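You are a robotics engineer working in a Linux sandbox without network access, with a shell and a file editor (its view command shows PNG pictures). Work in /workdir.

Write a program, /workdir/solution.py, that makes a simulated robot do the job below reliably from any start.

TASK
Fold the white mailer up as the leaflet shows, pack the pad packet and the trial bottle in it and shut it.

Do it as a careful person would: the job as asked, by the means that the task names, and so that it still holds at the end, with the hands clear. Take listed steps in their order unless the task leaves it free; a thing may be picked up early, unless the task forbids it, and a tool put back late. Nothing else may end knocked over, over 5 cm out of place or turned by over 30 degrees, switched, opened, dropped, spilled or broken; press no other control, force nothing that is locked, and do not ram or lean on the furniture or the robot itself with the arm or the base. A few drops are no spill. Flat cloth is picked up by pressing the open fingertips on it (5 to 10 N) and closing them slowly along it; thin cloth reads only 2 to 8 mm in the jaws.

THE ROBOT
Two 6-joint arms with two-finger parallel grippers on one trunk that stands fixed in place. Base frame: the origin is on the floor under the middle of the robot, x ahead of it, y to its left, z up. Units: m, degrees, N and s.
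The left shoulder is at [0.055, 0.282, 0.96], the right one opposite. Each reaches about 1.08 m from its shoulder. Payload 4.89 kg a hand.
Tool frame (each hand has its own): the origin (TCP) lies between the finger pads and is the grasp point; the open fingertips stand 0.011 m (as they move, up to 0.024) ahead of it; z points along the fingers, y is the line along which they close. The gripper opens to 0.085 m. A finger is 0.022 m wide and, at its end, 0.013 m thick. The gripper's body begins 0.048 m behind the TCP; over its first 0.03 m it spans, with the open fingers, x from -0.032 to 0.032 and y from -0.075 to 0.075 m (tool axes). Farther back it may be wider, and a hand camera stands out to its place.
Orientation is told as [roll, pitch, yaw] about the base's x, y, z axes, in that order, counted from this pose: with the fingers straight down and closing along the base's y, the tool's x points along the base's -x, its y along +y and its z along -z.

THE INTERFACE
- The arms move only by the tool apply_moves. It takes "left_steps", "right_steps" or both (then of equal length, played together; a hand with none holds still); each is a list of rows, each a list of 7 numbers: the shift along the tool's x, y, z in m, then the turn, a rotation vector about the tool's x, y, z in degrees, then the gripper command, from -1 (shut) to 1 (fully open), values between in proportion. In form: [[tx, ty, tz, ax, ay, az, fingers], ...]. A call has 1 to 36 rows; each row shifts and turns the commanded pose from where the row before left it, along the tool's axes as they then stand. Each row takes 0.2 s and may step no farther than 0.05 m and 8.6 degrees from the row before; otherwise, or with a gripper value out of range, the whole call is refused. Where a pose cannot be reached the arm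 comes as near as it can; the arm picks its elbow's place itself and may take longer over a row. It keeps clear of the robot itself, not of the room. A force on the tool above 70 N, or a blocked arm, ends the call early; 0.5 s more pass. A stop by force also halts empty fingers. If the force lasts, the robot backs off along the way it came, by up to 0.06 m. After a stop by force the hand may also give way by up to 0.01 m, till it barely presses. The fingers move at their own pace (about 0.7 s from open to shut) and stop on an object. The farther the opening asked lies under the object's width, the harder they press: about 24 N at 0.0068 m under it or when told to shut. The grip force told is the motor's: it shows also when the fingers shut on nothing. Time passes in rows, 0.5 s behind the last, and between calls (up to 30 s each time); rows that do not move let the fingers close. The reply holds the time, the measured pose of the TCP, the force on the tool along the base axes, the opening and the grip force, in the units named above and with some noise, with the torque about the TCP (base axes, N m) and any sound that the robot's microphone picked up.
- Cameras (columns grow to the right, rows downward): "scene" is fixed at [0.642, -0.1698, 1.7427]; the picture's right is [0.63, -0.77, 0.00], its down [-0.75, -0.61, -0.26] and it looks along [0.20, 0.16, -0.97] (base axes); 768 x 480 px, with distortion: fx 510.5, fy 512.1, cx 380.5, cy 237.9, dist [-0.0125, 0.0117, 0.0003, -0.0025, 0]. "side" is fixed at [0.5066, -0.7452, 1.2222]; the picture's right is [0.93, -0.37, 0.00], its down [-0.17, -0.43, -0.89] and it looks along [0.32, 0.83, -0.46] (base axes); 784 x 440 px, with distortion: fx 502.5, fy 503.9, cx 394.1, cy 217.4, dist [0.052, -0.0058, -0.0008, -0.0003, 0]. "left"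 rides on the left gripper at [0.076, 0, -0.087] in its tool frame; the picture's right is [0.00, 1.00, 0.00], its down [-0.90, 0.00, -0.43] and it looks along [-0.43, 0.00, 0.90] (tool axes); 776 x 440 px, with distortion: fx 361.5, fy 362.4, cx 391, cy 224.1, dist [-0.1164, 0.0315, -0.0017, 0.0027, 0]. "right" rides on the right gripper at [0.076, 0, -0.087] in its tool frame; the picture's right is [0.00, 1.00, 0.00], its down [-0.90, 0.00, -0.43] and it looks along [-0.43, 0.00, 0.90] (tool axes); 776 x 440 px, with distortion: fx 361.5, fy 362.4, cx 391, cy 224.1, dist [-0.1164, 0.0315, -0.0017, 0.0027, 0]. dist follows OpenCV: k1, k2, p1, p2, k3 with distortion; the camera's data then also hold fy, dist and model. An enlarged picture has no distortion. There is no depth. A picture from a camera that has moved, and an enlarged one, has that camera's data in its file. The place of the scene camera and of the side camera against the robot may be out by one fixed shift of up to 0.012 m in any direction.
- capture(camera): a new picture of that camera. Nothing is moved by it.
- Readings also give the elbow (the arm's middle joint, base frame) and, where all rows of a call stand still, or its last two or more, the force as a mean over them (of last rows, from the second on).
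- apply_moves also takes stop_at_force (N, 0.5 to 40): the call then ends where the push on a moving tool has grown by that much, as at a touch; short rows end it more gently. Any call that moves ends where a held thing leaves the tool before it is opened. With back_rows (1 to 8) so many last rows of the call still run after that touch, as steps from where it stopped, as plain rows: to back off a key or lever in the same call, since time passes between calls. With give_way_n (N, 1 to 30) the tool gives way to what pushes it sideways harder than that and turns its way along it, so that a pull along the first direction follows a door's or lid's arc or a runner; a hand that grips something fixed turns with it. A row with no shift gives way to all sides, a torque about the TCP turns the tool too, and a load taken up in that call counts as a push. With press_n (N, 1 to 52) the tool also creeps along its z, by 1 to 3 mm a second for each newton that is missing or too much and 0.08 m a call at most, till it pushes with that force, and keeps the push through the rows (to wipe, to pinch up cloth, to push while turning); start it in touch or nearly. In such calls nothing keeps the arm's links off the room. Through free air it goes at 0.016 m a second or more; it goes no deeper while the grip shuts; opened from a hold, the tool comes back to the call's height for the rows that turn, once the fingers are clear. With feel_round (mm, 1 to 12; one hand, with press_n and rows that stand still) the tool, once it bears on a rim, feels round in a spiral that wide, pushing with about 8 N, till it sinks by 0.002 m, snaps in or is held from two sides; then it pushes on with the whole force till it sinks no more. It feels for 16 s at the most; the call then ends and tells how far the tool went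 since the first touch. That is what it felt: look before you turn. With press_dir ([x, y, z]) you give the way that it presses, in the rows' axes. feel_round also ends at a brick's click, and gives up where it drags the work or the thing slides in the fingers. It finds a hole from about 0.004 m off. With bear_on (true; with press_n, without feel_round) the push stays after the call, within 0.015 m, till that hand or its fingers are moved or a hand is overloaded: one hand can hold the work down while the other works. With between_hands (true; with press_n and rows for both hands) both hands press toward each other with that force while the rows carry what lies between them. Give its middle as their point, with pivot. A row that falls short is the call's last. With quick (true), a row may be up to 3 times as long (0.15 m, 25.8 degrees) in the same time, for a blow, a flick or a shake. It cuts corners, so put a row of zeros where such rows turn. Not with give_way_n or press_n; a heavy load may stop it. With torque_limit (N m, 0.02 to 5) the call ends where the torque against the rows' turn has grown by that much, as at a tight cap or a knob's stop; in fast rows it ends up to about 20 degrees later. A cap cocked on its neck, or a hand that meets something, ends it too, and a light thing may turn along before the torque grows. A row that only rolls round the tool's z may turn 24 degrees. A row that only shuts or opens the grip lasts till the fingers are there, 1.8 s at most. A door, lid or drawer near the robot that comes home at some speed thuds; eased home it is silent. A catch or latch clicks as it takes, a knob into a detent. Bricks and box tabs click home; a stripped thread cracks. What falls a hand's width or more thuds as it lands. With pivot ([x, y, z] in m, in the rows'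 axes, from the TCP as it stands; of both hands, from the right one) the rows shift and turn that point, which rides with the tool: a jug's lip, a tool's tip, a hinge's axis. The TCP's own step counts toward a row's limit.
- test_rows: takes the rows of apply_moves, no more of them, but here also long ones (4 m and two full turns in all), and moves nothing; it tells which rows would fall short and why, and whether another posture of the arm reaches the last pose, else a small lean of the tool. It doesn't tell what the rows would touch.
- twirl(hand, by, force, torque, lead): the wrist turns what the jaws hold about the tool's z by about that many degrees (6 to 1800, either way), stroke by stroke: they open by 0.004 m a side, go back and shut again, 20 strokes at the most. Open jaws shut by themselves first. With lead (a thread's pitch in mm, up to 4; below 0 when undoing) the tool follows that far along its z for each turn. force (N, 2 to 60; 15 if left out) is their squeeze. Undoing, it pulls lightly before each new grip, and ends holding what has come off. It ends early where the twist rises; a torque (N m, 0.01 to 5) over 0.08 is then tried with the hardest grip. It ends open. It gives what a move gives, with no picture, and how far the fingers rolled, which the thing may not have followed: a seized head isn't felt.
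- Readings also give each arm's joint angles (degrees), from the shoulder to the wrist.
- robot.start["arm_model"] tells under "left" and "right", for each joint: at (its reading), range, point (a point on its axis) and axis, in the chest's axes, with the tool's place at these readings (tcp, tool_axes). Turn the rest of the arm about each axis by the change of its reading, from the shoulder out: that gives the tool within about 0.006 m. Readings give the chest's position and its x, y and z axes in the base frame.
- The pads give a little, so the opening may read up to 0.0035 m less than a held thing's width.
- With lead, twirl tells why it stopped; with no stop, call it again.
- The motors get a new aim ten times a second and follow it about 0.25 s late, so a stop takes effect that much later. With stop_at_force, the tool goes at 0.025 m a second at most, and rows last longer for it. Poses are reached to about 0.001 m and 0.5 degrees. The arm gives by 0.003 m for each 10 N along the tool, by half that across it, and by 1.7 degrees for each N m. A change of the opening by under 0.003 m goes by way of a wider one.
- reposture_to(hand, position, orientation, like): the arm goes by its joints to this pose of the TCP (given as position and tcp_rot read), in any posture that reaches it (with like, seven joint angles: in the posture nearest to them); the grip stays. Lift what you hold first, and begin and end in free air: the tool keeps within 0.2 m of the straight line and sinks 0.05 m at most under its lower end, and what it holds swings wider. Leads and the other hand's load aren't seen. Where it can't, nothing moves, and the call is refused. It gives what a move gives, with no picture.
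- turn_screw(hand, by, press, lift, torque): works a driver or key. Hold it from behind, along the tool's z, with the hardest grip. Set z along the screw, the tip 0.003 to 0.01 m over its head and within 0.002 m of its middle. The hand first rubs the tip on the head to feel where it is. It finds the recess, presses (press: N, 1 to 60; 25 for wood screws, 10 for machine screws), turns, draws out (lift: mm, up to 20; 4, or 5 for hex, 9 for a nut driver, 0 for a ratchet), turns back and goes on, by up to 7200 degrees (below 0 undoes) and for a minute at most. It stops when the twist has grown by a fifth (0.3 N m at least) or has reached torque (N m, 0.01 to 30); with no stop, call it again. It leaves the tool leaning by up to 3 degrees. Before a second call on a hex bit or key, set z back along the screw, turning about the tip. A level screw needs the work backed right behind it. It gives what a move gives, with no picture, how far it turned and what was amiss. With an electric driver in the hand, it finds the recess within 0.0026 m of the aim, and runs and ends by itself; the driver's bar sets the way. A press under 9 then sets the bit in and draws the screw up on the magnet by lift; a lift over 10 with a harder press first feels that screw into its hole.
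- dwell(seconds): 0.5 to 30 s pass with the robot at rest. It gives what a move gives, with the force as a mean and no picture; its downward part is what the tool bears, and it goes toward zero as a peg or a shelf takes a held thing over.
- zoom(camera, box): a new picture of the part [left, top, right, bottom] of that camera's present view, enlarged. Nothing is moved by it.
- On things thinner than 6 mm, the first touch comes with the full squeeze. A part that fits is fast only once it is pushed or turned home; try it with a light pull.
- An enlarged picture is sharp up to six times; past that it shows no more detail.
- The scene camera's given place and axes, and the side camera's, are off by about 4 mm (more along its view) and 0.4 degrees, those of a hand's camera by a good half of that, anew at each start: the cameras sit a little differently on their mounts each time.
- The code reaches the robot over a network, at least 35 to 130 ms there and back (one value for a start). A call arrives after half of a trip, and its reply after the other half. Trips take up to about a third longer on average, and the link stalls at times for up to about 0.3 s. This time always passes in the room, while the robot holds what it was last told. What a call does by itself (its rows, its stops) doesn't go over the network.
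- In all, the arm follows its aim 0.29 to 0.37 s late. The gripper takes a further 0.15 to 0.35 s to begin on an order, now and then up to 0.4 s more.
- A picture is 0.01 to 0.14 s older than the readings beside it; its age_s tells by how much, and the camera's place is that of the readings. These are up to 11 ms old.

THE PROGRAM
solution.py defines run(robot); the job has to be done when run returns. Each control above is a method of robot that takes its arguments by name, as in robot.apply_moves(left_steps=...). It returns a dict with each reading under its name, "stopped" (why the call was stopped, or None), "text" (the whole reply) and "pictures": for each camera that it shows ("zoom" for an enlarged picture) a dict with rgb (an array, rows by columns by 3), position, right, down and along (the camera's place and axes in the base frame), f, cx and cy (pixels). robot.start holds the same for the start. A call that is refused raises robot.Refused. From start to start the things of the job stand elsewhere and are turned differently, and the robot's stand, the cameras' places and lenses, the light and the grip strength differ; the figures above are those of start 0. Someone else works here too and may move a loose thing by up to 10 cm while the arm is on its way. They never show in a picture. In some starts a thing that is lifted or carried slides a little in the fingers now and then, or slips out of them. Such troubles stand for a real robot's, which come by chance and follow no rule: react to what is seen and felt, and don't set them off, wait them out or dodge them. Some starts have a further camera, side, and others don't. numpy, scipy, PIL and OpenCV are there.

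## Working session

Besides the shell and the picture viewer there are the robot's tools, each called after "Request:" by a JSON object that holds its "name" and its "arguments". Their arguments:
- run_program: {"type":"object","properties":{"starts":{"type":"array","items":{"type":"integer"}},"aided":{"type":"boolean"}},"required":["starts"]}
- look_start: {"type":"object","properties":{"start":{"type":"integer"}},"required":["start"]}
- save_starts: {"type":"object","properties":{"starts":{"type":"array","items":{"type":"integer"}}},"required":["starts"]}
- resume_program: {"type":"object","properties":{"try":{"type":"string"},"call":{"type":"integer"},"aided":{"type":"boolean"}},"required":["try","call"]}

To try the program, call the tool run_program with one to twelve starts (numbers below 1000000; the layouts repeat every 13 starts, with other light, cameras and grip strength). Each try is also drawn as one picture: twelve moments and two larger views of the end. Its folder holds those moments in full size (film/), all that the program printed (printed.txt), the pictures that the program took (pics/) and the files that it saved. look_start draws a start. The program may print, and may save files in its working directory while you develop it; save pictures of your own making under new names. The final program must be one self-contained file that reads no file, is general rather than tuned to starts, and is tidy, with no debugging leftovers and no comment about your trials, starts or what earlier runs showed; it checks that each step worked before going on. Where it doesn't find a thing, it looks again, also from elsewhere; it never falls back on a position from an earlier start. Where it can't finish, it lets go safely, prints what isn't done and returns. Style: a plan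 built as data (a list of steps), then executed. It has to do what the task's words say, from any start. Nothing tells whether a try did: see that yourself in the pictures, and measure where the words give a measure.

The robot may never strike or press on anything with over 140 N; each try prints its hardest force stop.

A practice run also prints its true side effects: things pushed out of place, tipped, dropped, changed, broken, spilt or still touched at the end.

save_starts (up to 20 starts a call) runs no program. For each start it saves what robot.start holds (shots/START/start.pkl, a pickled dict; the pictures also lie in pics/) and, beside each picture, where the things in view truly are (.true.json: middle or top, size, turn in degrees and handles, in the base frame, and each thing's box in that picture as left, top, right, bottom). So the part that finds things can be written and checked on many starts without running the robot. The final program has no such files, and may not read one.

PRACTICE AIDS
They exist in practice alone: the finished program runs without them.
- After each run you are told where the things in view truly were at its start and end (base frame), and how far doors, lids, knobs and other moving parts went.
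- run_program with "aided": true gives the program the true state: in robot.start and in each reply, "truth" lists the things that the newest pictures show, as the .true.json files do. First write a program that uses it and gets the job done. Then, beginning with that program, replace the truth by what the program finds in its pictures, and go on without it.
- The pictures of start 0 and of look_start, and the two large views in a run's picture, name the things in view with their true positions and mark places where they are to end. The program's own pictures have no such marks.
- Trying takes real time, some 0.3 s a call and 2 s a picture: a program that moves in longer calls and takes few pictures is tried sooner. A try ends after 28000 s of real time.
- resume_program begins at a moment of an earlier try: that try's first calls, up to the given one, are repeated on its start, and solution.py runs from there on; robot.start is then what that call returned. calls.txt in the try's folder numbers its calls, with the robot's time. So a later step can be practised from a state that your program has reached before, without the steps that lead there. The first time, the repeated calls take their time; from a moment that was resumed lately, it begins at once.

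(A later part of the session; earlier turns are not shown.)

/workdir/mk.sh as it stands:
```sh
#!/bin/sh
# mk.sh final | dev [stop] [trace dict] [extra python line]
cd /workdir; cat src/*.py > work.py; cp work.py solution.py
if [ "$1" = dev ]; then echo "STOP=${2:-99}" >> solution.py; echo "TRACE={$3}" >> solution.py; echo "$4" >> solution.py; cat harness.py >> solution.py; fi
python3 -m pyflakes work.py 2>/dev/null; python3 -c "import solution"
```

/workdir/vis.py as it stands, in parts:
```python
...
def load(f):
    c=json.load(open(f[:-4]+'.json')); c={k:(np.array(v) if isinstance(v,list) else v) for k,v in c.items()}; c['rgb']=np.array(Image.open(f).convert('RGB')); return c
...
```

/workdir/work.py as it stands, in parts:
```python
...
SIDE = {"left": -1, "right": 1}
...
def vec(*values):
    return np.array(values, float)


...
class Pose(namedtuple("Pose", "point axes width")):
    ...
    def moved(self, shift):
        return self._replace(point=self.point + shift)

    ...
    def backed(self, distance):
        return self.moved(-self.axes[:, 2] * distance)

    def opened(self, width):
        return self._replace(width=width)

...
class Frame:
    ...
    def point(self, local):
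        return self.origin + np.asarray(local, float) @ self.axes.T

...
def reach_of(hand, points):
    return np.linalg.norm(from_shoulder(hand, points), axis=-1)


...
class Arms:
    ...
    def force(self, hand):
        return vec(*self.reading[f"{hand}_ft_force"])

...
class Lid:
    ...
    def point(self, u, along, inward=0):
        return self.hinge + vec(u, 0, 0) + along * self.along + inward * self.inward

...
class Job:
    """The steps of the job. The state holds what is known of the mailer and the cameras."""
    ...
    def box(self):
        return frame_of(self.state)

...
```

```bash
cd /workdir; ls shots | tr '\n' ' ' | cut -c1-300; echo; python3 - <<'E'
import pickle
key=lambda n:round(pickle.load(open(f'/workdir/shots/{n}/start.pkl','rb'))['left_position'][0]*1e4)
cases={0:(1,10,15),1:(2,1,20),2:(3,14,15),3:(1,10,-15),4:(3,14,-15),6:(2,2,0),5:(2,1,12),10:(2,1,20)}
assert len({key(n) for n in cases})==len(cases)
open('/workdir/tmp/inject.py','w').write('''
SLIDES=%r
LEAN=%r
_ro,_al=Job.roll_over,Job.align
def _roll(self):
    arms=self.arms; k=round(arms.robot.start['left_position'][0]*1e4); case=SLIDES.pop(k,None); mv=arms.move; n=[0]
    def move(hand,*poses,**o):
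        if case and hand=='right' and len(poses)>8:
            n[0]+=1
            if n[0]==case[0]:
                j,d=case[1:]; p=poses[j]; q=p.moved(-self.box.axes@vec(0,0,0)).backed(-d)
                print('   SLIDE',case); mv(hand,*poses[:j+1]); mv(hand,*[p.opened(7)]*3,q.opened(7),*[q]*4,step=8); poses=poses[j:]
        return mv(hand,*poses,**o)
    arms.move=move
    try: _ro(self)
    finally: del arms.move
Job.roll_over=_roll
_bd=Job.bear_down
def _b(s,*a): r=_bd(s,*a); print('   bear',a,round(r,1),s.arms.force('right')); return r
Job.bear_down=_b
def _align(self):
    g=globals(); pd=plan_drag
    if round(self.arms.robot.start['left_position'][0]*1e4) in LEAN:
        g['UPRIGHT_REACH']=800
        def plan(b,be,o,far):
            r=None if far==800 else pd(b,be,o,far) or pd(b,be,o,955)
            if r: print('   drag reach',*[max(reach_of(h,be.point((t.real,t.imag,0))) for t in p).round() for h,p in zip(SIDE,r)])
            return r
        g['plan_drag']=plan
    try: _al(self)
    finally: g['UPRIGHT_REACH']=885; g['plan_drag']=pd
Job.align=_align
'''%({key(n):c for n,c in cases.items()},[key(n) for n in(2,5,10)]))
E
./mk.sh dev 99 '' "$(cat tmp/inject.py)"
```

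```text
0 1 10 1007 11 12 13 14 15 16 17 18 19 2 20 200 201 202 203 204 205 206 207 208 209 21 210 211 212 213 214 215 216 217 218 219 22 220 221 222 223 224 225 226 227 228 229 23 230 231 232 233 234 235 236 237 238 239 24 240 241 242 243 244 245 246 247 248 249 25 250 251 252 253 254 255 256 257 258 26 27
```

Request:
{"name": "run_program", "arguments": {"starts": [0,1,2,3,4,5,6,10], "aided": true}}

```text
start 0: the program ran to its end; ended at 714 s after 405 calls; force stops 0; side effects: none; picture: runs/079_start0/film.png
truly, at the start (base frame, m): white mailer middle [0.729, -0.036, 0.741], turned -55.0 degrees; pad packet middle [0.857, 0.331, 0.749], turned 96.0 degrees; white mailer inside top [0.732, -0.034, 0.742], turned -55.0 degrees; trial bottle middle [0.777, -0.314, 0.75], turned 146.0 degrees; white mailer left inner wall middle [0.623, 0.117, 0.741], turned to -0.0 degrees (shut 90.0, open 0.0); white mailer left wall top middle [0.642, 0.089, 0.741], turned to -0.0 degrees (shut 90.0, open 0.0); white mailer right front ear middle [0.721, -0.172, 0.741], turned to -0.0 degrees (shut 90.0, open 0.0); white mailer left outer wall middle [0.662, 0.061, 0.741], turned to -0.0 degrees (shut 90.0, open 0.0); white mailer left back ear middle [0.737, 0.1, 0.741], turned to 0.0 degrees (shut 90.0, open 0.0); white mailer front wall middle [0.659, -0.085, 0.741], turned to 0.0 degrees (shut 90.0, open 0.0); white mailer left lid wing middle [0.811, 0.145, 0.741], turned to 0.0 degrees (shut 90.0, open 0.0); white mailer left front ear middle [0.599, 0.004, 0.741], turned to -0.0 degrees (shut 90.0, open 0.0); white mailer right outer wall middle [0.796, -0.133, 0.741], turned to -0.0 degrees (shut 90.0, open 0.0); white mailer right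 wall top middle [0.816, -0.161, 0.741], turned to 0.0 degrees (shut 90.0, open 0.0); white mailer right inner wall middle [0.835, -0.189, 0.741], turned to 0.0 degrees (shut 90.0, open 0.0); white mailer back wall middle [0.799, 0.013, 0.741], turned to -0.0 degrees (shut 90.0, open 0.0)
truly, at the end (base frame, m): white mailer middle [0.684, -0.003, 0.741], turned -93.0 degrees; pad packet middle [0.686, 0.03, 0.751], turned 178.0 degrees; white mailer inside top [0.688, -0.003, 0.742], turned -93.0 degrees; trial bottle middle [0.68, -0.039, 0.752], turned 176.0 degrees
truly, parts that move: white mailer left inner wall turns from 90 (shut) to 0 (open) degrees: -0 at the start, -0 to 105.7 on the way, 90.7 at the end; white mailer left wall top turns from 90 (shut) to 0 (open) degrees: -0 at the start, -0 to 103.9 on the way, 89 at the end; white mailer right front ear turns from 90 (shut) to 0 (open) degrees: -0 at the start, -0 to 160.5 on the way, 89.5 at the end; white mailer left outer wall turns from 90 (shut) to 0 (open) degrees: -0 at the start, -0 to 90.4 on the way, 89.6 at the end; white mailer left back ear turns from 90 (shut) to 0 (open) degrees: 0 at the start, 0 to 161.2 on the way, 89.5 at the end; white mailer front wall turns from 90 (shut) to 0 (open) degrees: 0 at the start, -67.8 to 90.2 on the way, 86.2 at the end; white mailer left lid wing turns from 90 (shut) to 0 (open) degrees: 0 at the start, -0.5 to 104.5 on the way, 88.7 at the end; white mailer left front ear turns from 90 (shut) to 0 (open) degrees: -0 at the start, -0 to 162.5 on the way, 89.5 at the end
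END Bw=89 Fw=86 LBe=90 LFe=90 Liw=91 Llidwg=89 Low=90 Lwt=89 []

start 1: the program ran to its end; ended at 789 s after 455 calls; force stops 0; side effects: none; picture: runs/079_start1/film.png
truly, at the start (base frame, m): white mailer middle [0.768, -0.103, 0.741], turned -130.0 degrees; pad packet middle [0.708, 0.136, 0.749], turned 163.0 degrees; white mailer inside top [0.771, -0.106, 0.742], turned -130.0 degrees; trial bottle middle [0.752, -0.415, 0.75], turned -88.0 degrees; white mailer right inner wall middle [0.648, -0.246, 0.741], turned to 0.0 degrees (shut 90.0, open 0.0); white mailer right wall top middle [0.67, -0.22, 0.741], turned to 0.0 degrees (shut 90.0, open 0.0); white mailer left front ear middle [0.772, 0.033, 0.741], turned to -0.0 degrees (shut 90.0, open 0.0); white mailer front wall middle [0.702, -0.049, 0.741], turned to 0.0 degrees (shut 90.0, open 0.0); white mailer right outer wall middle [0.692, -0.194, 0.741], turned to -0.0 degrees (shut 90.0, open 0.0); white mailer right back ear middle [0.763, -0.239, 0.741], turned to 0.0 degrees (shut 90.0, open 0.0); white mailer right lid wing middle [0.833, -0.291, 0.741], turned to 0.0 degrees (shut 90.0, open 0.0); white mailer right front ear middle [0.635, -0.131, 0.741], turned to -0.0 degrees (shut 90.0, open 0.0); white mailer left outer wall middle [0.844, -0.013, 0.741], turned to -0.0 degrees (shut 90.0, open 0.0); white mailer left wall top middle [0.866, 0.013, 0.741], turned to 0.0 degrees (shut 90.0, open 0.0); white mailer left inner wall middle [0.887, 0.039, 0.741], turned to 0.0 degrees (shut 90.0, open 0.0); white mailer back wall middle [0.833, -0.158, 0.741], turned to -0.0 degrees (shut 90.0, open 0.0)
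truly, at the end (base frame, m): white mailer middle [0.684, -0.014, 0.741], turned -94.0 degrees; pad packet middle [0.686, 0.02, 0.751], turned 176.0 degrees; white mailer inside top [0.688, -0.014, 0.742], turned -94.0 degrees; trial bottle middle [0.683, -0.053, 0.752], turned -3.0 degrees
truly, parts that move: white mailer right inner wall turns from 90 (shut) to 0 (open) degrees: 0 at the start, 0 to 104.9 on the way, 90.6 at the end; white mailer right wall top turns from 90 (shut) to 0 (open) degrees: 0 at the start, 0 to 103.8 on the way, 88.8 at the end; white mailer left front ear turns from 90 (shut) to 0 (open) degrees: -0 at the start, -0 to 161.8 on the way, 89.5 at the end; white mailer front wall turns from 90 (shut) to 0 (open) degrees: 0 at the start, -70.6 to 90.2 on the way, 88.4 at the end; white mailer right outer wall turns from 90 (shut) to 0 (open) degrees: -0 at the start, -3.8 to 90.4 on the way, 89.6 at the end; white mailer right back ear turns from 90 (shut) to 0 (open) degrees: 0 at the start, -3.8 to 158.9 on the way, 89.5 at the end; white mailer right lid wing turns from 90 (shut) to 0 (open) degrees: 0 at the start, 0 to 172 on the way, 89.1 at the end; white mailer right front ear turns from 90 (shut) to 0 (open) degrees: -0 at the start, -0 to 169.3 on the way, 89.5 at the end
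END Bw=90 Fw=88 LBe=90 LFe=90 Liw=91 Llidwg=89 Low=90 Lwt=89 []

start 2: the program ran to its end; ended at 671 s after 391 calls; force stops 0; side effects: none; picture: runs/079_start2/film.png
truly, at the start (base frame, m): white mailer middle [0.828, -0.017, 0.741], turned 51.0 degrees; pad packet middle [0.726, 0.37, 0.749], turned -160.0 degrees; white mailer inside top [0.825, -0.014, 0.742], turned 51.0 degrees; trial bottle middle [0.856, -0.351, 0.75], turned 33.0 degrees; white mailer left inner wall middle [0.711, -0.161, 0.741], turned to 0.0 degrees (shut 90.0, open 0.0); white mailer tuck flap middle [0.633, 0.141, 0.741], turned to -0.0 degrees (shut 90.0, open 0.0); white mailer left wall top middle [0.732, -0.135, 0.741], turned to 0.0 degrees (shut 90.0, open 0.0); white mailer left outer wall middle [0.754, -0.108, 0.741], turned to -0.0 degrees (shut 90.0, open 0.0); white mailer right lid wing middle [0.759, 0.17, 0.741], turned to 0.0 degrees (shut 90.0, open 0.0); white mailer left front ear middle [0.826, -0.153, 0.741], turned to -0.0 degrees (shut 90.0, open 0.0); white mailer lid middle [0.696, 0.09, 0.741], turned to -0.0 degrees (shut 90.0, open 0.0); white mailer left back ear middle [0.695, -0.047, 0.741], turned to 0.0 degrees (shut 90.0, open 0.0); white mailer left lid wing middle [0.631, 0.012, 0.741], turned to 0.0 degrees (shut 90.0, open 0.0)
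truly, at the end (base frame, m): white mailer middle [0.682, -0.005, 0.741], turned -91.0 degrees; pad packet middle [0.684, 0.031, 0.751], turned 179.0 degrees; white mailer inside top [0.686, -0.005, 0.742], turned -91.0 degrees; trial bottle middle [0.68, -0.043, 0.752], turned 0.0 degrees
truly, parts that move: white mailer left inner wall turns from 90 (shut) to 0 (open) degrees: 0 at the start, 0 to 105.8 on the way, 91.3 at the end; white mailer tuck flap turns from 90 (shut) to 0 (open) degrees: -0 at the start, -0 to 116.8 on the way, 87.6 at the end; white mailer left wall top turns from 90 (shut) to 0 (open) degrees: 0 at the start, 0 to 102.8 on the way, 88.3 at the end; white mailer left outer wall turns from 90 (shut) to 0 (open) degrees: -0 at the start, -0.8 to 90.4 on the way, 89.6 at the end; white mailer right lid wing turns from 90 (shut) to 0 (open) degrees: 0 at the start, 0 to 172 on the way, 89.7 at the end; white mailer left front ear turns from 90 (shut) to 0 (open) degrees: -0 at the start, -0 to 161.8 on the way, 89.5 at the end; white mailer lid turns from 90 (shut) to 0 (open) degrees: -0 at the start, -0.6 to 91.9 on the way, 91.9 at the end; white mailer left back ear turns from 90 (shut) to 0 (open) degrees: 0 at the start, 0 to 161.4 on the way, 89.5 at the end
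END Bw=90 Fw=88 LBe=90 LFe=90 Liw=91 Llidwg=89 Low=90 Lwt=88 []

start 3: the program ran to its end; ended at 675 s after 379 calls; force stops 0; side effects: none; picture: runs/079_start3/film.png
truly, at the start (base frame, m): white mailer middle [0.757, -0.059, 0.741], turned -69.0 degrees; pad packet middle [0.81, 0.25, 0.749], turned -168.0 degrees; white mailer inside top [0.76, -0.057, 0.742], turned -69.0 degrees; trial bottle middle [0.771, -0.324, 0.75], turned -167.0 degrees; white mailer right front ear middle [0.716, -0.189, 0.741], turned to -0.0 degrees (shut 90.0, open 0.0); white mailer right inner wall middle [0.823, -0.233, 0.741], turned to 0.0 degrees (shut 90.0, open 0.0); white mailer right wall top middle [0.811, -0.201, 0.741], turned to 0.0 degrees (shut 90.0, open 0.0); white mailer right outer wall middle [0.798, -0.169, 0.741], turned to -0.0 degrees (shut 90.0, open 0.0); white mailer left inner wall middle [0.691, 0.115, 0.741], turned to 0.0 degrees (shut 90.0, open 0.0); white mailer left front ear middle [0.64, 0.012, 0.741], turned to -0.0 degrees (shut 90.0, open 0.0); white mailer left wall top middle [0.703, 0.084, 0.741], turned to 0.0 degrees (shut 90.0, open 0.0); white mailer left outer wall middle [0.715, 0.052, 0.741], turned to -0.0 degrees (shut 90.0, open 0.0); white mailer front wall middle [0.677, -0.089, 0.741], turned to 0.0 degrees (shut 90.0, open 0.0); white mailer right back ear middle [0.873, -0.129, 0.741], turned to 0.0 degrees (shut 90.0, open 0.0); white mailer left back ear middle [0.797, 0.071, 0.741], turned to 0.0 degrees (shut 90.0, open 0.0)
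truly, at the end (base frame, m): white mailer middle [0.681, 0.011, 0.741], turned -91.0 degrees; pad packet middle [0.685, 0.047, 0.751], turned 180.0 degrees; white mailer inside top [0.685, 0.011, 0.742], turned -91.0 degrees; trial bottle middle [0.679, -0.026, 0.752], turned 178.0 degrees
truly, parts that move: white mailer right front ear turns from 90 (shut) to 0 (open) degrees: -0 at the start, -0 to 165.5 on the way, 89.5 at the end; white mailer right inner wall turns from 90 (shut) to 0 (open) degrees: 0 at the start, 0 to 106.2 on the way, 91.4 at the end; white mailer right wall top turns from 90 (shut) to 0 (open) degrees: 0 at the start, 0 to 104 on the way, 88 at the end; white mailer right outer wall turns from 90 (shut) to 0 (open) degrees: -0 at the start, -2 to 90.4 on the way, 89.6 at the end; white mailer left inner wall turns from 90 (shut) to 0 (open) degrees: 0 at the start, 0 to 105.3 on the way, 91.1 at the end; white mailer left front ear turns from 90 (shut) to 0 (open) degrees: -0 at the start, -0 to 166.8 on the way, 89.5 at the end; white mailer left wall top turns from 90 (shut) to 0 (open) degrees: 0 at the start, 0 to 102.2 on the way, 88.6 at the end; white mailer left outer wall turns from 90 (shut) to 0 (open) degrees: -0 at the start, -0 to 90.4 on the way, 89.6 at the end
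END Bw=90 Fw=88 LBe=90 LFe=90 Liw=91 Llidwg=89 Low=90 Lwt=89 []

start 4: the program ran to its end; ended at 170 s after 104 calls; force stops 0; side effects: none; picture: runs/079_start4/film.png
truly, at the start (base frame, m): white mailer middle [0.749, 0.106, 0.741], turned -92.0 degrees; pad packet middle [0.916, 0.352, 0.749], turned -1.0 degrees; white mailer inside top [0.753, 0.106, 0.742], turned -92.0 degrees; trial bottle middle [0.661, -0.228, 0.75], turned -73.0 degrees; white mailer right front ear middle [0.662, 0.002, 0.741], turned to -0.0 degrees (shut 90.0, open 0.0); white mailer right inner wall middle [0.743, -0.08, 0.741], turned to 0.0 degrees (shut 90.0, open 0.0); white mailer right wall top middle [0.744, -0.046, 0.741], turned to 0.0 degrees (shut 90.0, open 0.0); white mailer right outer wall middle [0.745, -0.012, 0.741], turned to -0.0 degrees (shut 90.0, open 0.0); white mailer front wall middle [0.664, 0.109, 0.741], turned to 0.0 degrees (shut 90.0, open 0.0); white mailer right back ear middle [0.829, -0.003, 0.741], turned to 0.0 degrees (shut 90.0, open 0.0)
truly, at the end (base frame, m): white mailer middle [0.737, 0.013, 0.791], turned -89.0 degrees; pad packet middle [0.897, 0.44, 0.749], turned -1.0 degrees; white mailer inside top [0.739, 0.013, 0.788], turned -89.0 degrees; trial bottle middle [0.679, -0.38, 0.75], turned 0.0 degrees; white mailer right front ear middle [0.693, -0.094, 0.855], turned to 0.9 degrees (shut 90.0, open 0.0); white mailer front wall middle [0.69, 0.013, 0.855], turned to -43.7 degrees (shut 90.0, open 0.0); white mailer right outer wall middle [0.739, -0.105, 0.791], turned to 0.7 degrees (shut 90.0, open 0.0); white mailer left inner wall middle [0.735, 0.199, 0.791], turned to 0.0 degrees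 (shut 90.0, open 0.0); white mailer right wall top middle [0.74, -0.139, 0.791], turned to 0.5 degrees (shut 90.0, open 0.0); white mailer left wall top middle [0.735, 0.166, 0.791], turned to 0.3 degrees (shut 90.0, open 0.0); white mailer right inner wall middle [0.741, -0.173, 0.792], turned to -0.1 degrees (shut 90.0, open 0.0); white mailer right back ear middle [0.788, -0.093, 0.741], turned to 0.4 degrees (shut 90.0, open 0.0); white mailer left outer wall middle [0.735, 0.131, 0.791], turned to 0.0 degrees (shut 90.0, open 0.0); white mailer left lid wing middle [0.871, 0.117, 0.741], turned to 0.1 degrees (shut 90.0, open 0.0); white mailer left back ear middle [0.785, 0.121, 0.741], turned to 0.1 degrees (shut 90.0, open 0.0); white mailer back wall middle [0.788, 0.014, 0.741], turned to 69.5 degrees (shut 90.0, open 0.0)
truly, parts that move: white mailer right front ear turns from 90 (shut) to 0 (open) degrees: -0 at the start, -0 to 0.9 on the way, 0.9 at the end; white mailer right inner wall turns from 90 (shut) to 0 (open) degrees: 0 at the start, -0.1 to 0 on the way, -0.1 at the end; white mailer right wall top turns from 90 (shut) to 0 (open) degrees: 0 at the start, 0 to 0.8 on the way, 0.5 at the end; white mailer right outer wall turns from 90 (shut) to 0 (open) degrees: -0 at the start, -3.2 to 1.1 on the way, 0.7 at the end; white mailer front wall turns from 90 (shut) to 0 (open) degrees: 0 at the start, -73.3 to 18.7 on the way, -43.7 at the end; white mailer right back ear turns from 90 (shut) to 0 (open) degrees: 0 at the start, -5.3 to 0.7 on the way, 0.4 at the end; white mailer left front ear turns from 90 (shut) to 0 (open) degrees: -0 at the start, -0 to 1.1 on the way, 1.1 at the end; white mailer left inner wall turns from 90 (shut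) to 0 (open) degrees: 0 at the start, 0 to 0 on the way, 0 at the end
Bw=70 Fw=-44 ['FAILED Trouble(\'the front wall has slipped out of the fingers\') [(\'raise_walls\', \'self.rest_box("right")\'), (\'rest_box\', \'self.bear_down(hand, 5, 24)\'']

start 5: the program ran to its end; ended at 786 s after 436 calls; force stops 0; side effects: none; picture: runs/079_start5/film.png
truly, at the start (base frame, m): white mailer middle [0.802, -0.09, 0.741], turned 42.0 degrees; pad packet middle [0.775, 0.238, 0.749], turned -36.0 degrees; white mailer inside top [0.799, -0.087, 0.742], turned 42.0 degrees; trial bottle middle [0.985, -0.239, 0.75], turned -35.0 degrees; white mailer tuck flap middle [0.635, 0.098, 0.741], turned to -0.0 degrees (shut 90.0, open 0.0); white mailer right lid wing middle [0.764, 0.105, 0.741], turned to 0.0 degrees (shut 90.0, open 0.0); white mailer lid middle [0.689, 0.037, 0.741], turned to -0.0 degrees (shut 90.0, open 0.0); white mailer left inner wall middle [0.663, -0.213, 0.741], turned to -0.0 degrees (shut 90.0, open 0.0); white mailer left wall top middle [0.688, -0.191, 0.741], turned to -0.0 degrees (shut 90.0, open 0.0); white mailer left front ear middle [0.778, -0.223, 0.741], turned to -0.0 degrees (shut 90.0, open 0.0); white mailer right back ear middle [0.826, 0.044, 0.741], turned to 0.0 degrees (shut 90.0, open 0.0); white mailer left outer wall middle [0.714, -0.168, 0.741], turned to -0.0 degrees (shut 90.0, open 0.0); white mailer left lid wing middle [0.613, -0.03, 0.741], turned to 0.0 degrees (shut 90.0, open 0.0); white mailer back wall middle [0.745, -0.026, 0.741], turned to -0.0 degrees (shut 90.0, open 0.0); white mailer left back ear middle [0.666, -0.098, 0.741], turned to 0.0 degrees (shut 90.0, open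 0.0)
truly, at the end (base frame, m): white mailer middle [0.735, -0.004, 0.741], turned -91.0 degrees; pad packet middle [0.741, 0.032, 0.751], turned 1.0 degrees; white mailer inside top [0.739, -0.004, 0.742], turned -91.0 degrees; trial bottle middle [0.737, -0.044, 0.752], turned -1.0 degrees
truly, parts that move: white mailer tuck flap turns from 90 (shut) to 0 (open) degrees: -0 at the start, -0 to 118.2 on the way, 88.3 at the end; white mailer right lid wing turns from 90 (shut) to 0 (open) degrees: 0 at the start, 0 to 172 on the way, 89.1 at the end; white mailer lid turns from 90 (shut) to 0 (open) degrees: -0 at the start, -0.9 to 91.2 on the way, 91.2 at the end; white mailer left inner wall turns from 90 (shut) to 0 (open) degrees: -0 at the start, -0 to 105.3 on the way, 90.6 at the end; white mailer left wall top turns from 90 (shut) to 0 (open) degrees: -0 at the start, -0.1 to 103.4 on the way, 89.1 at the end; white mailer left front ear turns from 90 (shut) to 0 (open) degrees: -0 at the start, -0 to 167 on the way, 89.5 at the end; white mailer right back ear turns from 90 (shut) to 0 (open) degrees: 0 at the start, -6.5 to 160.3 on the way, 89.5 at the end; white mailer left outer wall turns from 90 (shut) to 0 (open) degrees: -0 at the start, -0.1 to 90.4 on the way, 89.6 at the end
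END Bw=90 Fw=90 LBe=90 LFe=90 Liw=91 Llidwg=89 Low=90 Lwt=89 []

start 6: the program ran to its end; ended at 771 s after 441 calls; force stops 0; side effects: none; picture: runs/079_start6/film.png
truly, at the start (base frame, m): white mailer middle [0.787, 0.079, 0.741], turned -67.0 degrees; pad packet middle [0.725, 0.424, 0.749], turned 166.0 degrees; white mailer inside top [0.791, 0.08, 0.742], turned -67.0 degrees; trial bottle middle [0.794, -0.194, 0.75], turned -30.0 degrees; white mailer left inner wall middle [0.714, 0.25, 0.741], turned to 0.0 degrees (shut 90.0, open 0.0); white mailer right front ear middle [0.753, -0.053, 0.741], turned to -0.0 degrees (shut 90.0, open 0.0); white mailer front wall middle [0.709, 0.045, 0.741], turned to 0.0 degrees (shut 90.0, open 0.0); white mailer left wall top middle [0.727, 0.219, 0.741], turned to 0.0 degrees (shut 90.0, open 0.0); white mailer left front ear middle [0.668, 0.144, 0.741], turned to -0.0 degrees (shut 90.0, open 0.0); white mailer left outer wall middle [0.741, 0.187, 0.741], turned to -0.0 degrees (shut 90.0, open 0.0); white mailer right outer wall middle [0.834, -0.03, 0.741], turned to -0.0 degrees (shut 90.0, open 0.0); white mailer left back ear middle [0.822, 0.21, 0.741], turned to 0.0 degrees (shut 90.0, open 0.0); white mailer right wall top middle [0.847, -0.061, 0.741], turned to 0.0 degrees (shut 90.0, open 0.0)
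truly, at the end (base frame, m): white mailer middle [0.685, 0.001, 0.741], turned -92.0 degrees; pad packet middle [0.675, 0.044, 0.751], turned 178.0 degrees; white mailer inside top [0.689, 0.001, 0.742], turned -92.0 degrees; trial bottle middle [0.685, -0.035, 0.752], turned -1.0 degrees
truly, parts that move: white mailer left inner wall turns from 90 (shut) to 0 (open) degrees: 0 at the start, 0 to 107.9 on the way, 93.4 at the end; white mailer right front ear turns from 90 (shut) to 0 (open) degrees: -0 at the start, -0 to 158.8 on the way, 89.5 at the end; white mailer front wall turns from 90 (shut) to 0 (open) degrees: 0 at the start, -51.2 to 90.7 on the way, 88.7 at the end; white mailer left wall top turns from 90 (shut) to 0 (open) degrees: 0 at the start, 0 to 87.9 on the way, 86 at the end; white mailer left front ear turns from 90 (shut) to 0 (open) degrees: -0 at the start, -0 to 170.3 on the way, 89.5 at the end; white mailer left outer wall turns from 90 (shut) to 0 (open) degrees: -0 at the start, -0 to 90.6 on the way, 89.6 at the end; white mailer right outer wall turns from 90 (shut) to 0 (open) degrees: -0 at the start, -0.7 to 90.4 on the way, 89.6 at the end; white mailer left back ear turns from 90 (shut) to 0 (open) degrees: 0 at the start, 0 to 159.4 on the way, 89.5 at the end
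END Bw=90 Fw=89 LBe=90 LFe=90 Liw=93 Llidwg=89 Low=90 Lwt=86 []

start 10: the program ran to its end; ended at 810 s after 440 calls; force stops 0; side effects: none; picture: runs/079_start10/film.png
truly, at the start (base frame, m): white mailer middle [0.854, -0.095, 0.741], turned 80.0 degrees; pad packet middle [0.965, 0.397, 0.749], turned 86.0 degrees; white mailer inside top [0.85, -0.094, 0.742], turned 80.0 degrees; trial bottle middle [0.8, -0.43, 0.75], turned 179.0 degrees; white mailer left lid wing middle [0.669, -0.166, 0.741], turned to 0.0 degrees (shut 90.0, open 0.0); white mailer left back ear middle [0.753, -0.186, 0.741], turned to 0.0 degrees (shut 90.0, open 0.0); white mailer left inner wall middle [0.822, -0.278, 0.741], turned to 0.0 degrees (shut 90.0, open 0.0); white mailer left wall top middle [0.828, -0.245, 0.741], turned to 0.0 degrees (shut 90.0, open 0.0); white mailer tuck flap middle [0.607, -0.052, 0.741], turned to -0.0 degrees (shut 90.0, open 0.0); white mailer left outer wall middle [0.834, -0.211, 0.741], turned to -0.0 degrees (shut 90.0, open 0.0); white mailer lid middle [0.687, -0.066, 0.741], turned to -0.0 degrees (shut 90.0, open 0.0)
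truly, at the end (base frame, m): white mailer middle [0.764, -0.01, 0.741], turned -89.0 degrees; pad packet middle [0.765, 0.024, 0.751], turned 2.0 degrees; white mailer inside top [0.768, -0.01, 0.742], turned -89.0 degrees; trial bottle middle [0.765, -0.047, 0.752], turned -180.0 degrees
truly, parts that move: white mailer left lid wing turns from 90 (shut) to 0 (open) degrees: 0 at the start, 0 to 104.6 on the way, 88.7 at the end; white mailer left back ear turns from 90 (shut) to 0 (open) degrees: 0 at the start, -0.1 to 160.1 on the way, 89.5 at the end; white mailer left inner wall turns from 90 (shut) to 0 (open) degrees: 0 at the start, 0 to 105.8 on the way, 91.1 at the end; white mailer left wall top turns from 90 (shut) to 0 (open) degrees: 0 at the start, 0 to 102.4 on the way, 88.5 at the end; white mailer tuck flap turns from 90 (shut) to 0 (open) degrees: -0 at the start, -0 to 115.8 on the way, 88.2 at the end; white mailer left outer wall turns from 90 (shut) to 0 (open) degrees: -0 at the start, -0 to 90.4 on the way, 89.6 at the end; white mailer lid turns from 90 (shut) to 0 (open) degrees: -0 at the start, -0.4 to 91.3 on the way, 91.3 at the end; white mailer back wall turns from 90 (shut) to 0 (open) degrees: -0 at the start, -0 to 145.5 on the way, 90.1 at the end
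END Bw=90 Fw=88 LBe=90 LFe=90 Liw=91 Llidwg=89 Low=90 Lwt=88 []
```

```bash
cd /workdir; r=$(ls -d runs/*_start10 | tail -1 | cut -c6-8); for s in 0 1 2 3 4 5 6 10; do echo "--- $s"; grep "drag reach" runs/${r}_start$s/log.txt | tr '\n' ' '; sed -n '/^== 5/,/^== 6/p' runs/${r}_start$s/log.txt | grep -v "^==" | cut -c1-150; grep "FAILED\|stop " runs/${r}_start$s/log.txt | grep -v "push on\|touch" | cut -c1-200; done
```

```text
--- 0
   SLIDE (1, 10, 15)
   bear ('right', 7, 24) -20.0 [ 0.4  6.7 11.9]
   bear ('right', 5, 24) 0 [-0.8 -0.6  6.9]
   bear ('right', 1, 3) 2.4 [-0.3 -0.4  2.9]
   fit #123 q=0.68 [658.8  -5.4 740.  -89.2] {'back wall': 69} err [ 0.4  0.8 -0.2] tilt 1 | Bw=67 Fw=89 lid=4
   fit #132 q=0.62 [659.6  -4.7 740.  -89.6] {'back wall': 69} err [-0.3  0.6  0.4] tilt 1 | Bw=67 Fw=90 lid=4
   fit #141 q=0.71 [660.6  -5.7 740.  -89.5] {'back wall': 69} err [0.7 0.6 0.5] tilt 1 | Bw=67 Fw=89 lid=4
   stop 32 stopped in row 7 (left hand): the force on the tool changed by as much as was asked; the commanded pose now li
   stop 266 stopped in row 16 (left hand): the force on the tool changed by as much as was asked; the commanded pose now l
   stop 294 stopped in row 16 (right hand): the force on the tool changed by as much as was asked; the commanded pose now 
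   stop 347 stopped in row 6 (right hand): the held thing left the tool; the commanded pose is now the measured one
--- 1
   bear ('right', 7, 24) 0 [ 0.8  5.1 13.6]
   SLIDE (2, 1, 20)
   force 97 [-0.5  0.4 -0.3] [ 0.5  7.6 32.9]
   bear ('right', 5, 24) -28.0 [-1.5  0.2  5.7]
   bear ('right', 1, 3) 1.2 [0.  0.1 1.9]
   fit #125 q=0.58 [656.8  -9.8 740.  -90.6] {'back wall': 49} err [ 0.8 -0.2  0.4] tilt 1 | Bw=48 Fw=89
   fit #134 q=0.65 [656.9  -9.6 740.  -90.7] {'back wall': 47} err [ 0.6 -0.1  0.3] tilt 1 | Bw=48 Fw=89
   fit #143 q=0.71 [656.4 -10.7 740.  -90.9] {'back wall': 47} err [ 0.7 -0.5  0.1] tilt 1 | Bw=48 Fw=88
   bear ('right', 7, 24) -7.5 [ 2.5  2.9 10.7]
   bear ('right', 5, 24) 0 [ 0.3  1.3 12.6]
   bear ('right', 1, 3) 4.6 [-0.2  0.   1.1]
   fit #168 q=0.68 [656.2 -14.9 740.  -90.8] {'back wall': 66} err [-0.1  0.2  0.2] tilt 1 | Bw=67 Fw=89
   stop 36 stopped in row 8 (left hand): the force on the tool changed by as much as was asked; the commanded pose now li
   stop 255 stopped in row 4 (right hand): the held thing left the tool; the commanded pose is now the measured one
   stop 257 stopped in row 3 (right hand): the held thing left the tool; the commanded pose is now the measured one
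   stop 289 stopped in row 6 (left hand): the held thing left the tool; the commanded pose is now the measured one
   stop 317 stopped in row 16 (left hand): the force on the tool changed by as much as was asked; the commanded pose now l
   stop 345 stopped in row 16 (right hand): the force on the tool changed by as much as was asked; the commanded pose now 
--- 2
   drag reach 796.0 868.0    drag reach 806.0 855.0    drag reach 739.0 779.0    drag reach 739.0 725.0    bear ('right', 7, 24) 0 [ 1.3  2.3 11.8]
   SLIDE (3, 14, 15)
   bear ('right', 5, 24) -23.9 [-2.4  1.7 12.9]
   bear ('right', 1, 3) 4.8 [-0.4  0.3  2.1]
   fit #109 q=0.55 [656.9  -7.4 739.9 -89.6] {'back wall': 68} err [-1.6 -0.1  0.4] tilt 0 | Bw=69 Fw=90
   fit #109 q=0.38 [657.   -7.1 739.9 -89.6] {'back wall': 79} err [-1.9  0.   0.4] tilt 0 | Bw=69 Fw=90
   fit #109 q=0.55 [656.9  -7.4 739.9 -89.6] {'back wall': 68} err [-1.6 -0.1  0.4] tilt 0 | Bw=69 Fw=90
   fit #109 q=0.55 [656.9  -7.4 739.9 -89.6] {'back wall': 68} err [-1.6 -0.1  0.4] tilt 0 | Bw=69 Fw=90
   fit #109 q=0.55 [656.9  -7.4 739.9 -89.6] {'back wall': 68} err [-1.6 -0.1  0.4] tilt 0 | Bw=69 Fw=90
   fit #109 q=0.55 [656.9  -7.4 739.9 -89.6] {'back wall': 68} err [-1.6 -0.1  0.4] tilt 0 | Bw=69 Fw=90
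   fit #109 q=0.55 [656.9  -7.3 739.9 -89.6] {'back wall': 68} err [-1.7 -0.1  0.4] tilt 0 | Bw=69 Fw=90
   fit #118 q=0.76 [656.7  -7.2 739.9 -89.9] {'back wall': 68} err [-0.8 -0.3  0.1] tilt 0 | Bw=69 Fw=89
   fit #127 q=0.56 [657.3  -7.8 739.9 -90.1] {'back wall': 68} err [-1.2 -0.7 -0.1] tilt 1 | Bw=69 Fw=89
   stop 212 stopped in row 2 (right hand): the held thing left the tool; the commanded pose is now the measured one
   stop 253 stopped in row 16 (left hand): the force on the tool changed by as much as was asked; the commanded pose now l
   stop 281 stopped in row 16 (right hand): the force on the tool changed by as much as was asked; the commanded pose now 
--- 3
   SLIDE (1, 10, -15)
   force 94 [1.7 2.5 7.2] [ 4.1 -5.3 20.9]
   bear ('right', 7, 24) 0 [ 3.7 -5.5 21.6]
   force 96 [-0.3 -0.7  0.4] [ 4.8 -3.8 19.2]
   force 99 [ 0.1 -0.1  0.3] [-1.7  0.6 24.7]
   force 101 [0.3 0.6 0.1] [ 0.4  0.3 19.2]
   bear ('right', 5, 24) 3.7 [ 0.7  1.3 17.7]
   bear ('right', 1, 3) 7.1 [-0.5  0.7  2.6]
   fit #115 q=0.77 [657.7   4.7 739.9 -89.7] {'back wall': 66} err [-0.7 -1.3  0.3] tilt 1 | Bw=67 Fw=89
   stop 203 stopped in row 3 (right hand): the held thing left the tool; the commanded pose is now the measured one
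   stop 241 stopped in row 16 (left hand): the force on the tool changed by as much as was asked; the commanded pose now l
   stop 269 stopped in row 16 (right hand): the force on the tool changed by as much as was asked; the commanded pose now 
--- 4
   force 92 [2.1 0.6 5.4] [ 1.7  1.3 17.6]
   bear ('right', 7, 24) 0 [ 1.2  2.7 17.8]
   force 94 [ 0.5 -0.3  0.2] [ 2.3 -1.8 16.3]
   SLIDE (3, 14, -15)
   stop 99 stopped in row 13 (right hand): the held thing left the tool; the commanded pose is now the measured one
FAILED Trouble('the front wall has slipped out of the fingers') [('raise_walls', 'self.rest_box("right")'), ('rest_box', 'self.bear_down(hand, 5, 24)'
Bw=70 Fw=-44
   stop 55 stopped in row 8 (right hand): the force on the tool changed by as much as was asked; the commanded pose now l
   stop 99 stopped in row 13 (right hand): the held thing left the tool; the commanded pose is now the measured one
FAILED Trouble('the front wall has slipped out of the fingers') [('raise_walls', 'self.rest_box("right")'), ('rest_box', 'self.bear_down(hand, 5, 24)'), ('_b', "def _b(s,*a): r=_bd(s,*a); print('   be
--- 5
   drag reach 859.0 863.0    drag reach 784.0 827.0    drag reach 784.0 797.0    bear ('right', 7, 24) 0 [ 2.6 -0.6 14. ]
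   SLIDE (2, 1, 12)
   bear ('right', 5, 24) -12.0 [-1.8  0.3  7.4]
   bear ('right', 1, 3) 3.9 [1.  1.2 2.6]
   fit #125 q=0.45 [703.8  -4.5 739.9 -89.4] {'back wall': 65} err [ 0.4 -0.2  0.6] tilt 0 | Bw=48 Fw=90
   fit #125 q=0.43 [703.8  -4.5 739.9 -89.4] {'back wall': 80} err [ 0.5 -0.2  0.6] tilt 0 | Bw=48 Fw=90
   fit #125 q=0.71 [703.6  -4.5 739.9 -89.5] {'back wall': 47} err [ 0.5 -0.4  0.5] tilt 0 | Bw=48 Fw=90
   fit #134 q=0.69 [702.   -3.6 739.9 -89.4] {'back wall': 47} err [-0.4 -0.  -0.4] tilt 1 | Bw=48 Fw=89
   fit #143 q=0.70 [699.1  -4.  739.9 -89.6] {'back wall': 47} err [-0.   0.1  0.4] tilt 1 | Bw=48 Fw=89
   bear ('right', 7, 24) -7.6 [ 2.5  1.5 10.7]
   bear ('right', 5, 24) 0 [-2.3  0.1 12. ]
   bear ('right', 1, 3) 4.5 [ 0.3 -0.2  1.9]
   fit #172 q=0.66 [699.2  -8.2 739.9 -89.7] {'back wall': 67} err [ 0.1 -0.8  0.3] tilt 0 | Bw=68 Fw=90
   stop 258 stopped in row 4 (right hand): the held thing left the tool; the commanded pose is now the measured one
   stop 298 stopped in row 16 (left hand): the force on the tool changed by as much as was asked; the commanded pose now l
   stop 326 stopped in row 16 (right hand): the force on the tool changed by as much as was asked; the commanded pose now 
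--- 6
   bear ('right', 7, 24) 0 [ 0.6 -0.1  9.5]
   SLIDE (2, 2, 0)
   bear ('right', 5, 24) -20.0 [-3.8  0.6 12.7]
   bear ('right', 1, 3) 4.7 [-0.2  0.5  1.6]
   fit #109 q=0.68 [657.9   0.7 740.  -90.3] {'back wall': 64} err [-0.7 -1.1 -0.3] tilt 1 | Bw=65 Fw=89
   fit #118 q=0.71 [655.7   1.  740.  -90.1] {'back wall': 64} err [ 0.  -0.3 -0.1] tilt 1 | Bw=65 Fw=89
   fit #127 q=0.72 [655.7   0.7 740.  -90.2] {'back wall': 63} err [ 0.3 -0.3 -0.2] tilt 1 | Bw=65 Fw=89
   stop 160 stopped in row 4 (left hand): the held thing left the tool; the commanded pose is now the measured one
   stop 300 stopped in row 10 (left hand): the held thing left the tool; the commanded pose is now the measured one
   stop 330 stopped in row 16 (right hand): the force on the tool changed by as much as was asked; the commanded pose now 
   stop 384 stopped in row 1 (right hand): the held thing left the tool; the commanded pose is now the measured one
   stop 431 stopped in row 10 (right hand): the force on the tool changed by as much as was asked; the commanded pose now 
--- 10
   drag reach 858.0 847.0    drag reach 869.0 850.0    drag reach 848.0 867.0    drag reach 834.0 839.0    bear ('right', 7, 24) 0 [ 0.2 -0.7 12. ]
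   SLIDE (2, 1, 20)
   force 99 [-0.4 -0.8  0.6] [ 0.2  2.7 27.5]
   bear ('right', 5, 24) -32.0 [-3.2 -0.7 10.3]
   bear ('right', 1, 3) 4.4 [ 0.5 -0.4  2.7]
   fit #127 q=0.45 [758.1  -8.1 740.  -88.4] {'back wall': 67} err [ 0.  -0.9  0.6] tilt 1 | Bw=48 Fw=89
   fit #127 q=0.45 [758.   -8.2 740.  -88.5] {'back wall': 83} err [ 0.2 -1.   0.5] tilt 1 | Bw=48 Fw=89
   fit #127 q=0.71 [758.1  -8.1 740.  -88.4] {'back wall': 47} err [ 0.1 -0.9  0.6] tilt 1 | Bw=48 Fw=89
   fit #136 q=0.80 [757.1  -8.1 740.  -88.3] {'back wall': 47} err [ 0.  -0.9 -0.3] tilt 1 | Bw=48 Fw=89
   fit #145 q=0.73 [756.5  -8.1 740.  -88.3] {'back wall': 47} err [ 0.1 -0.5 -0.3] tilt 1 | Bw=48 Fw=88
   bear ('right', 7, 24) -7.5 [ 1.9  0.4 11.5]
   bear ('right', 5, 24) 0 [ 0.2  0.4 12. ]
   bear ('right', 1, 3) 4.2 [-0.3 -0.8  2.3]
   fit #176 q=0.70 [756.3 -11.5 740.  -88.3] {'back wall': 67} err [-0.5 -0.7 -0.3] tilt 0 | Bw=67 Fw=90
   stop 211 stopped in row 3 (left hand): the held thing left the tool; the commanded pose is now the measured one
   stop 302 stopped in row 16 (left hand): the force on the tool changed by as much as was asked; the commanded pose now l
   stop 330 stopped in row 16 (right hand): the force on the tool changed by as much as was asked; the commanded pose now 
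```

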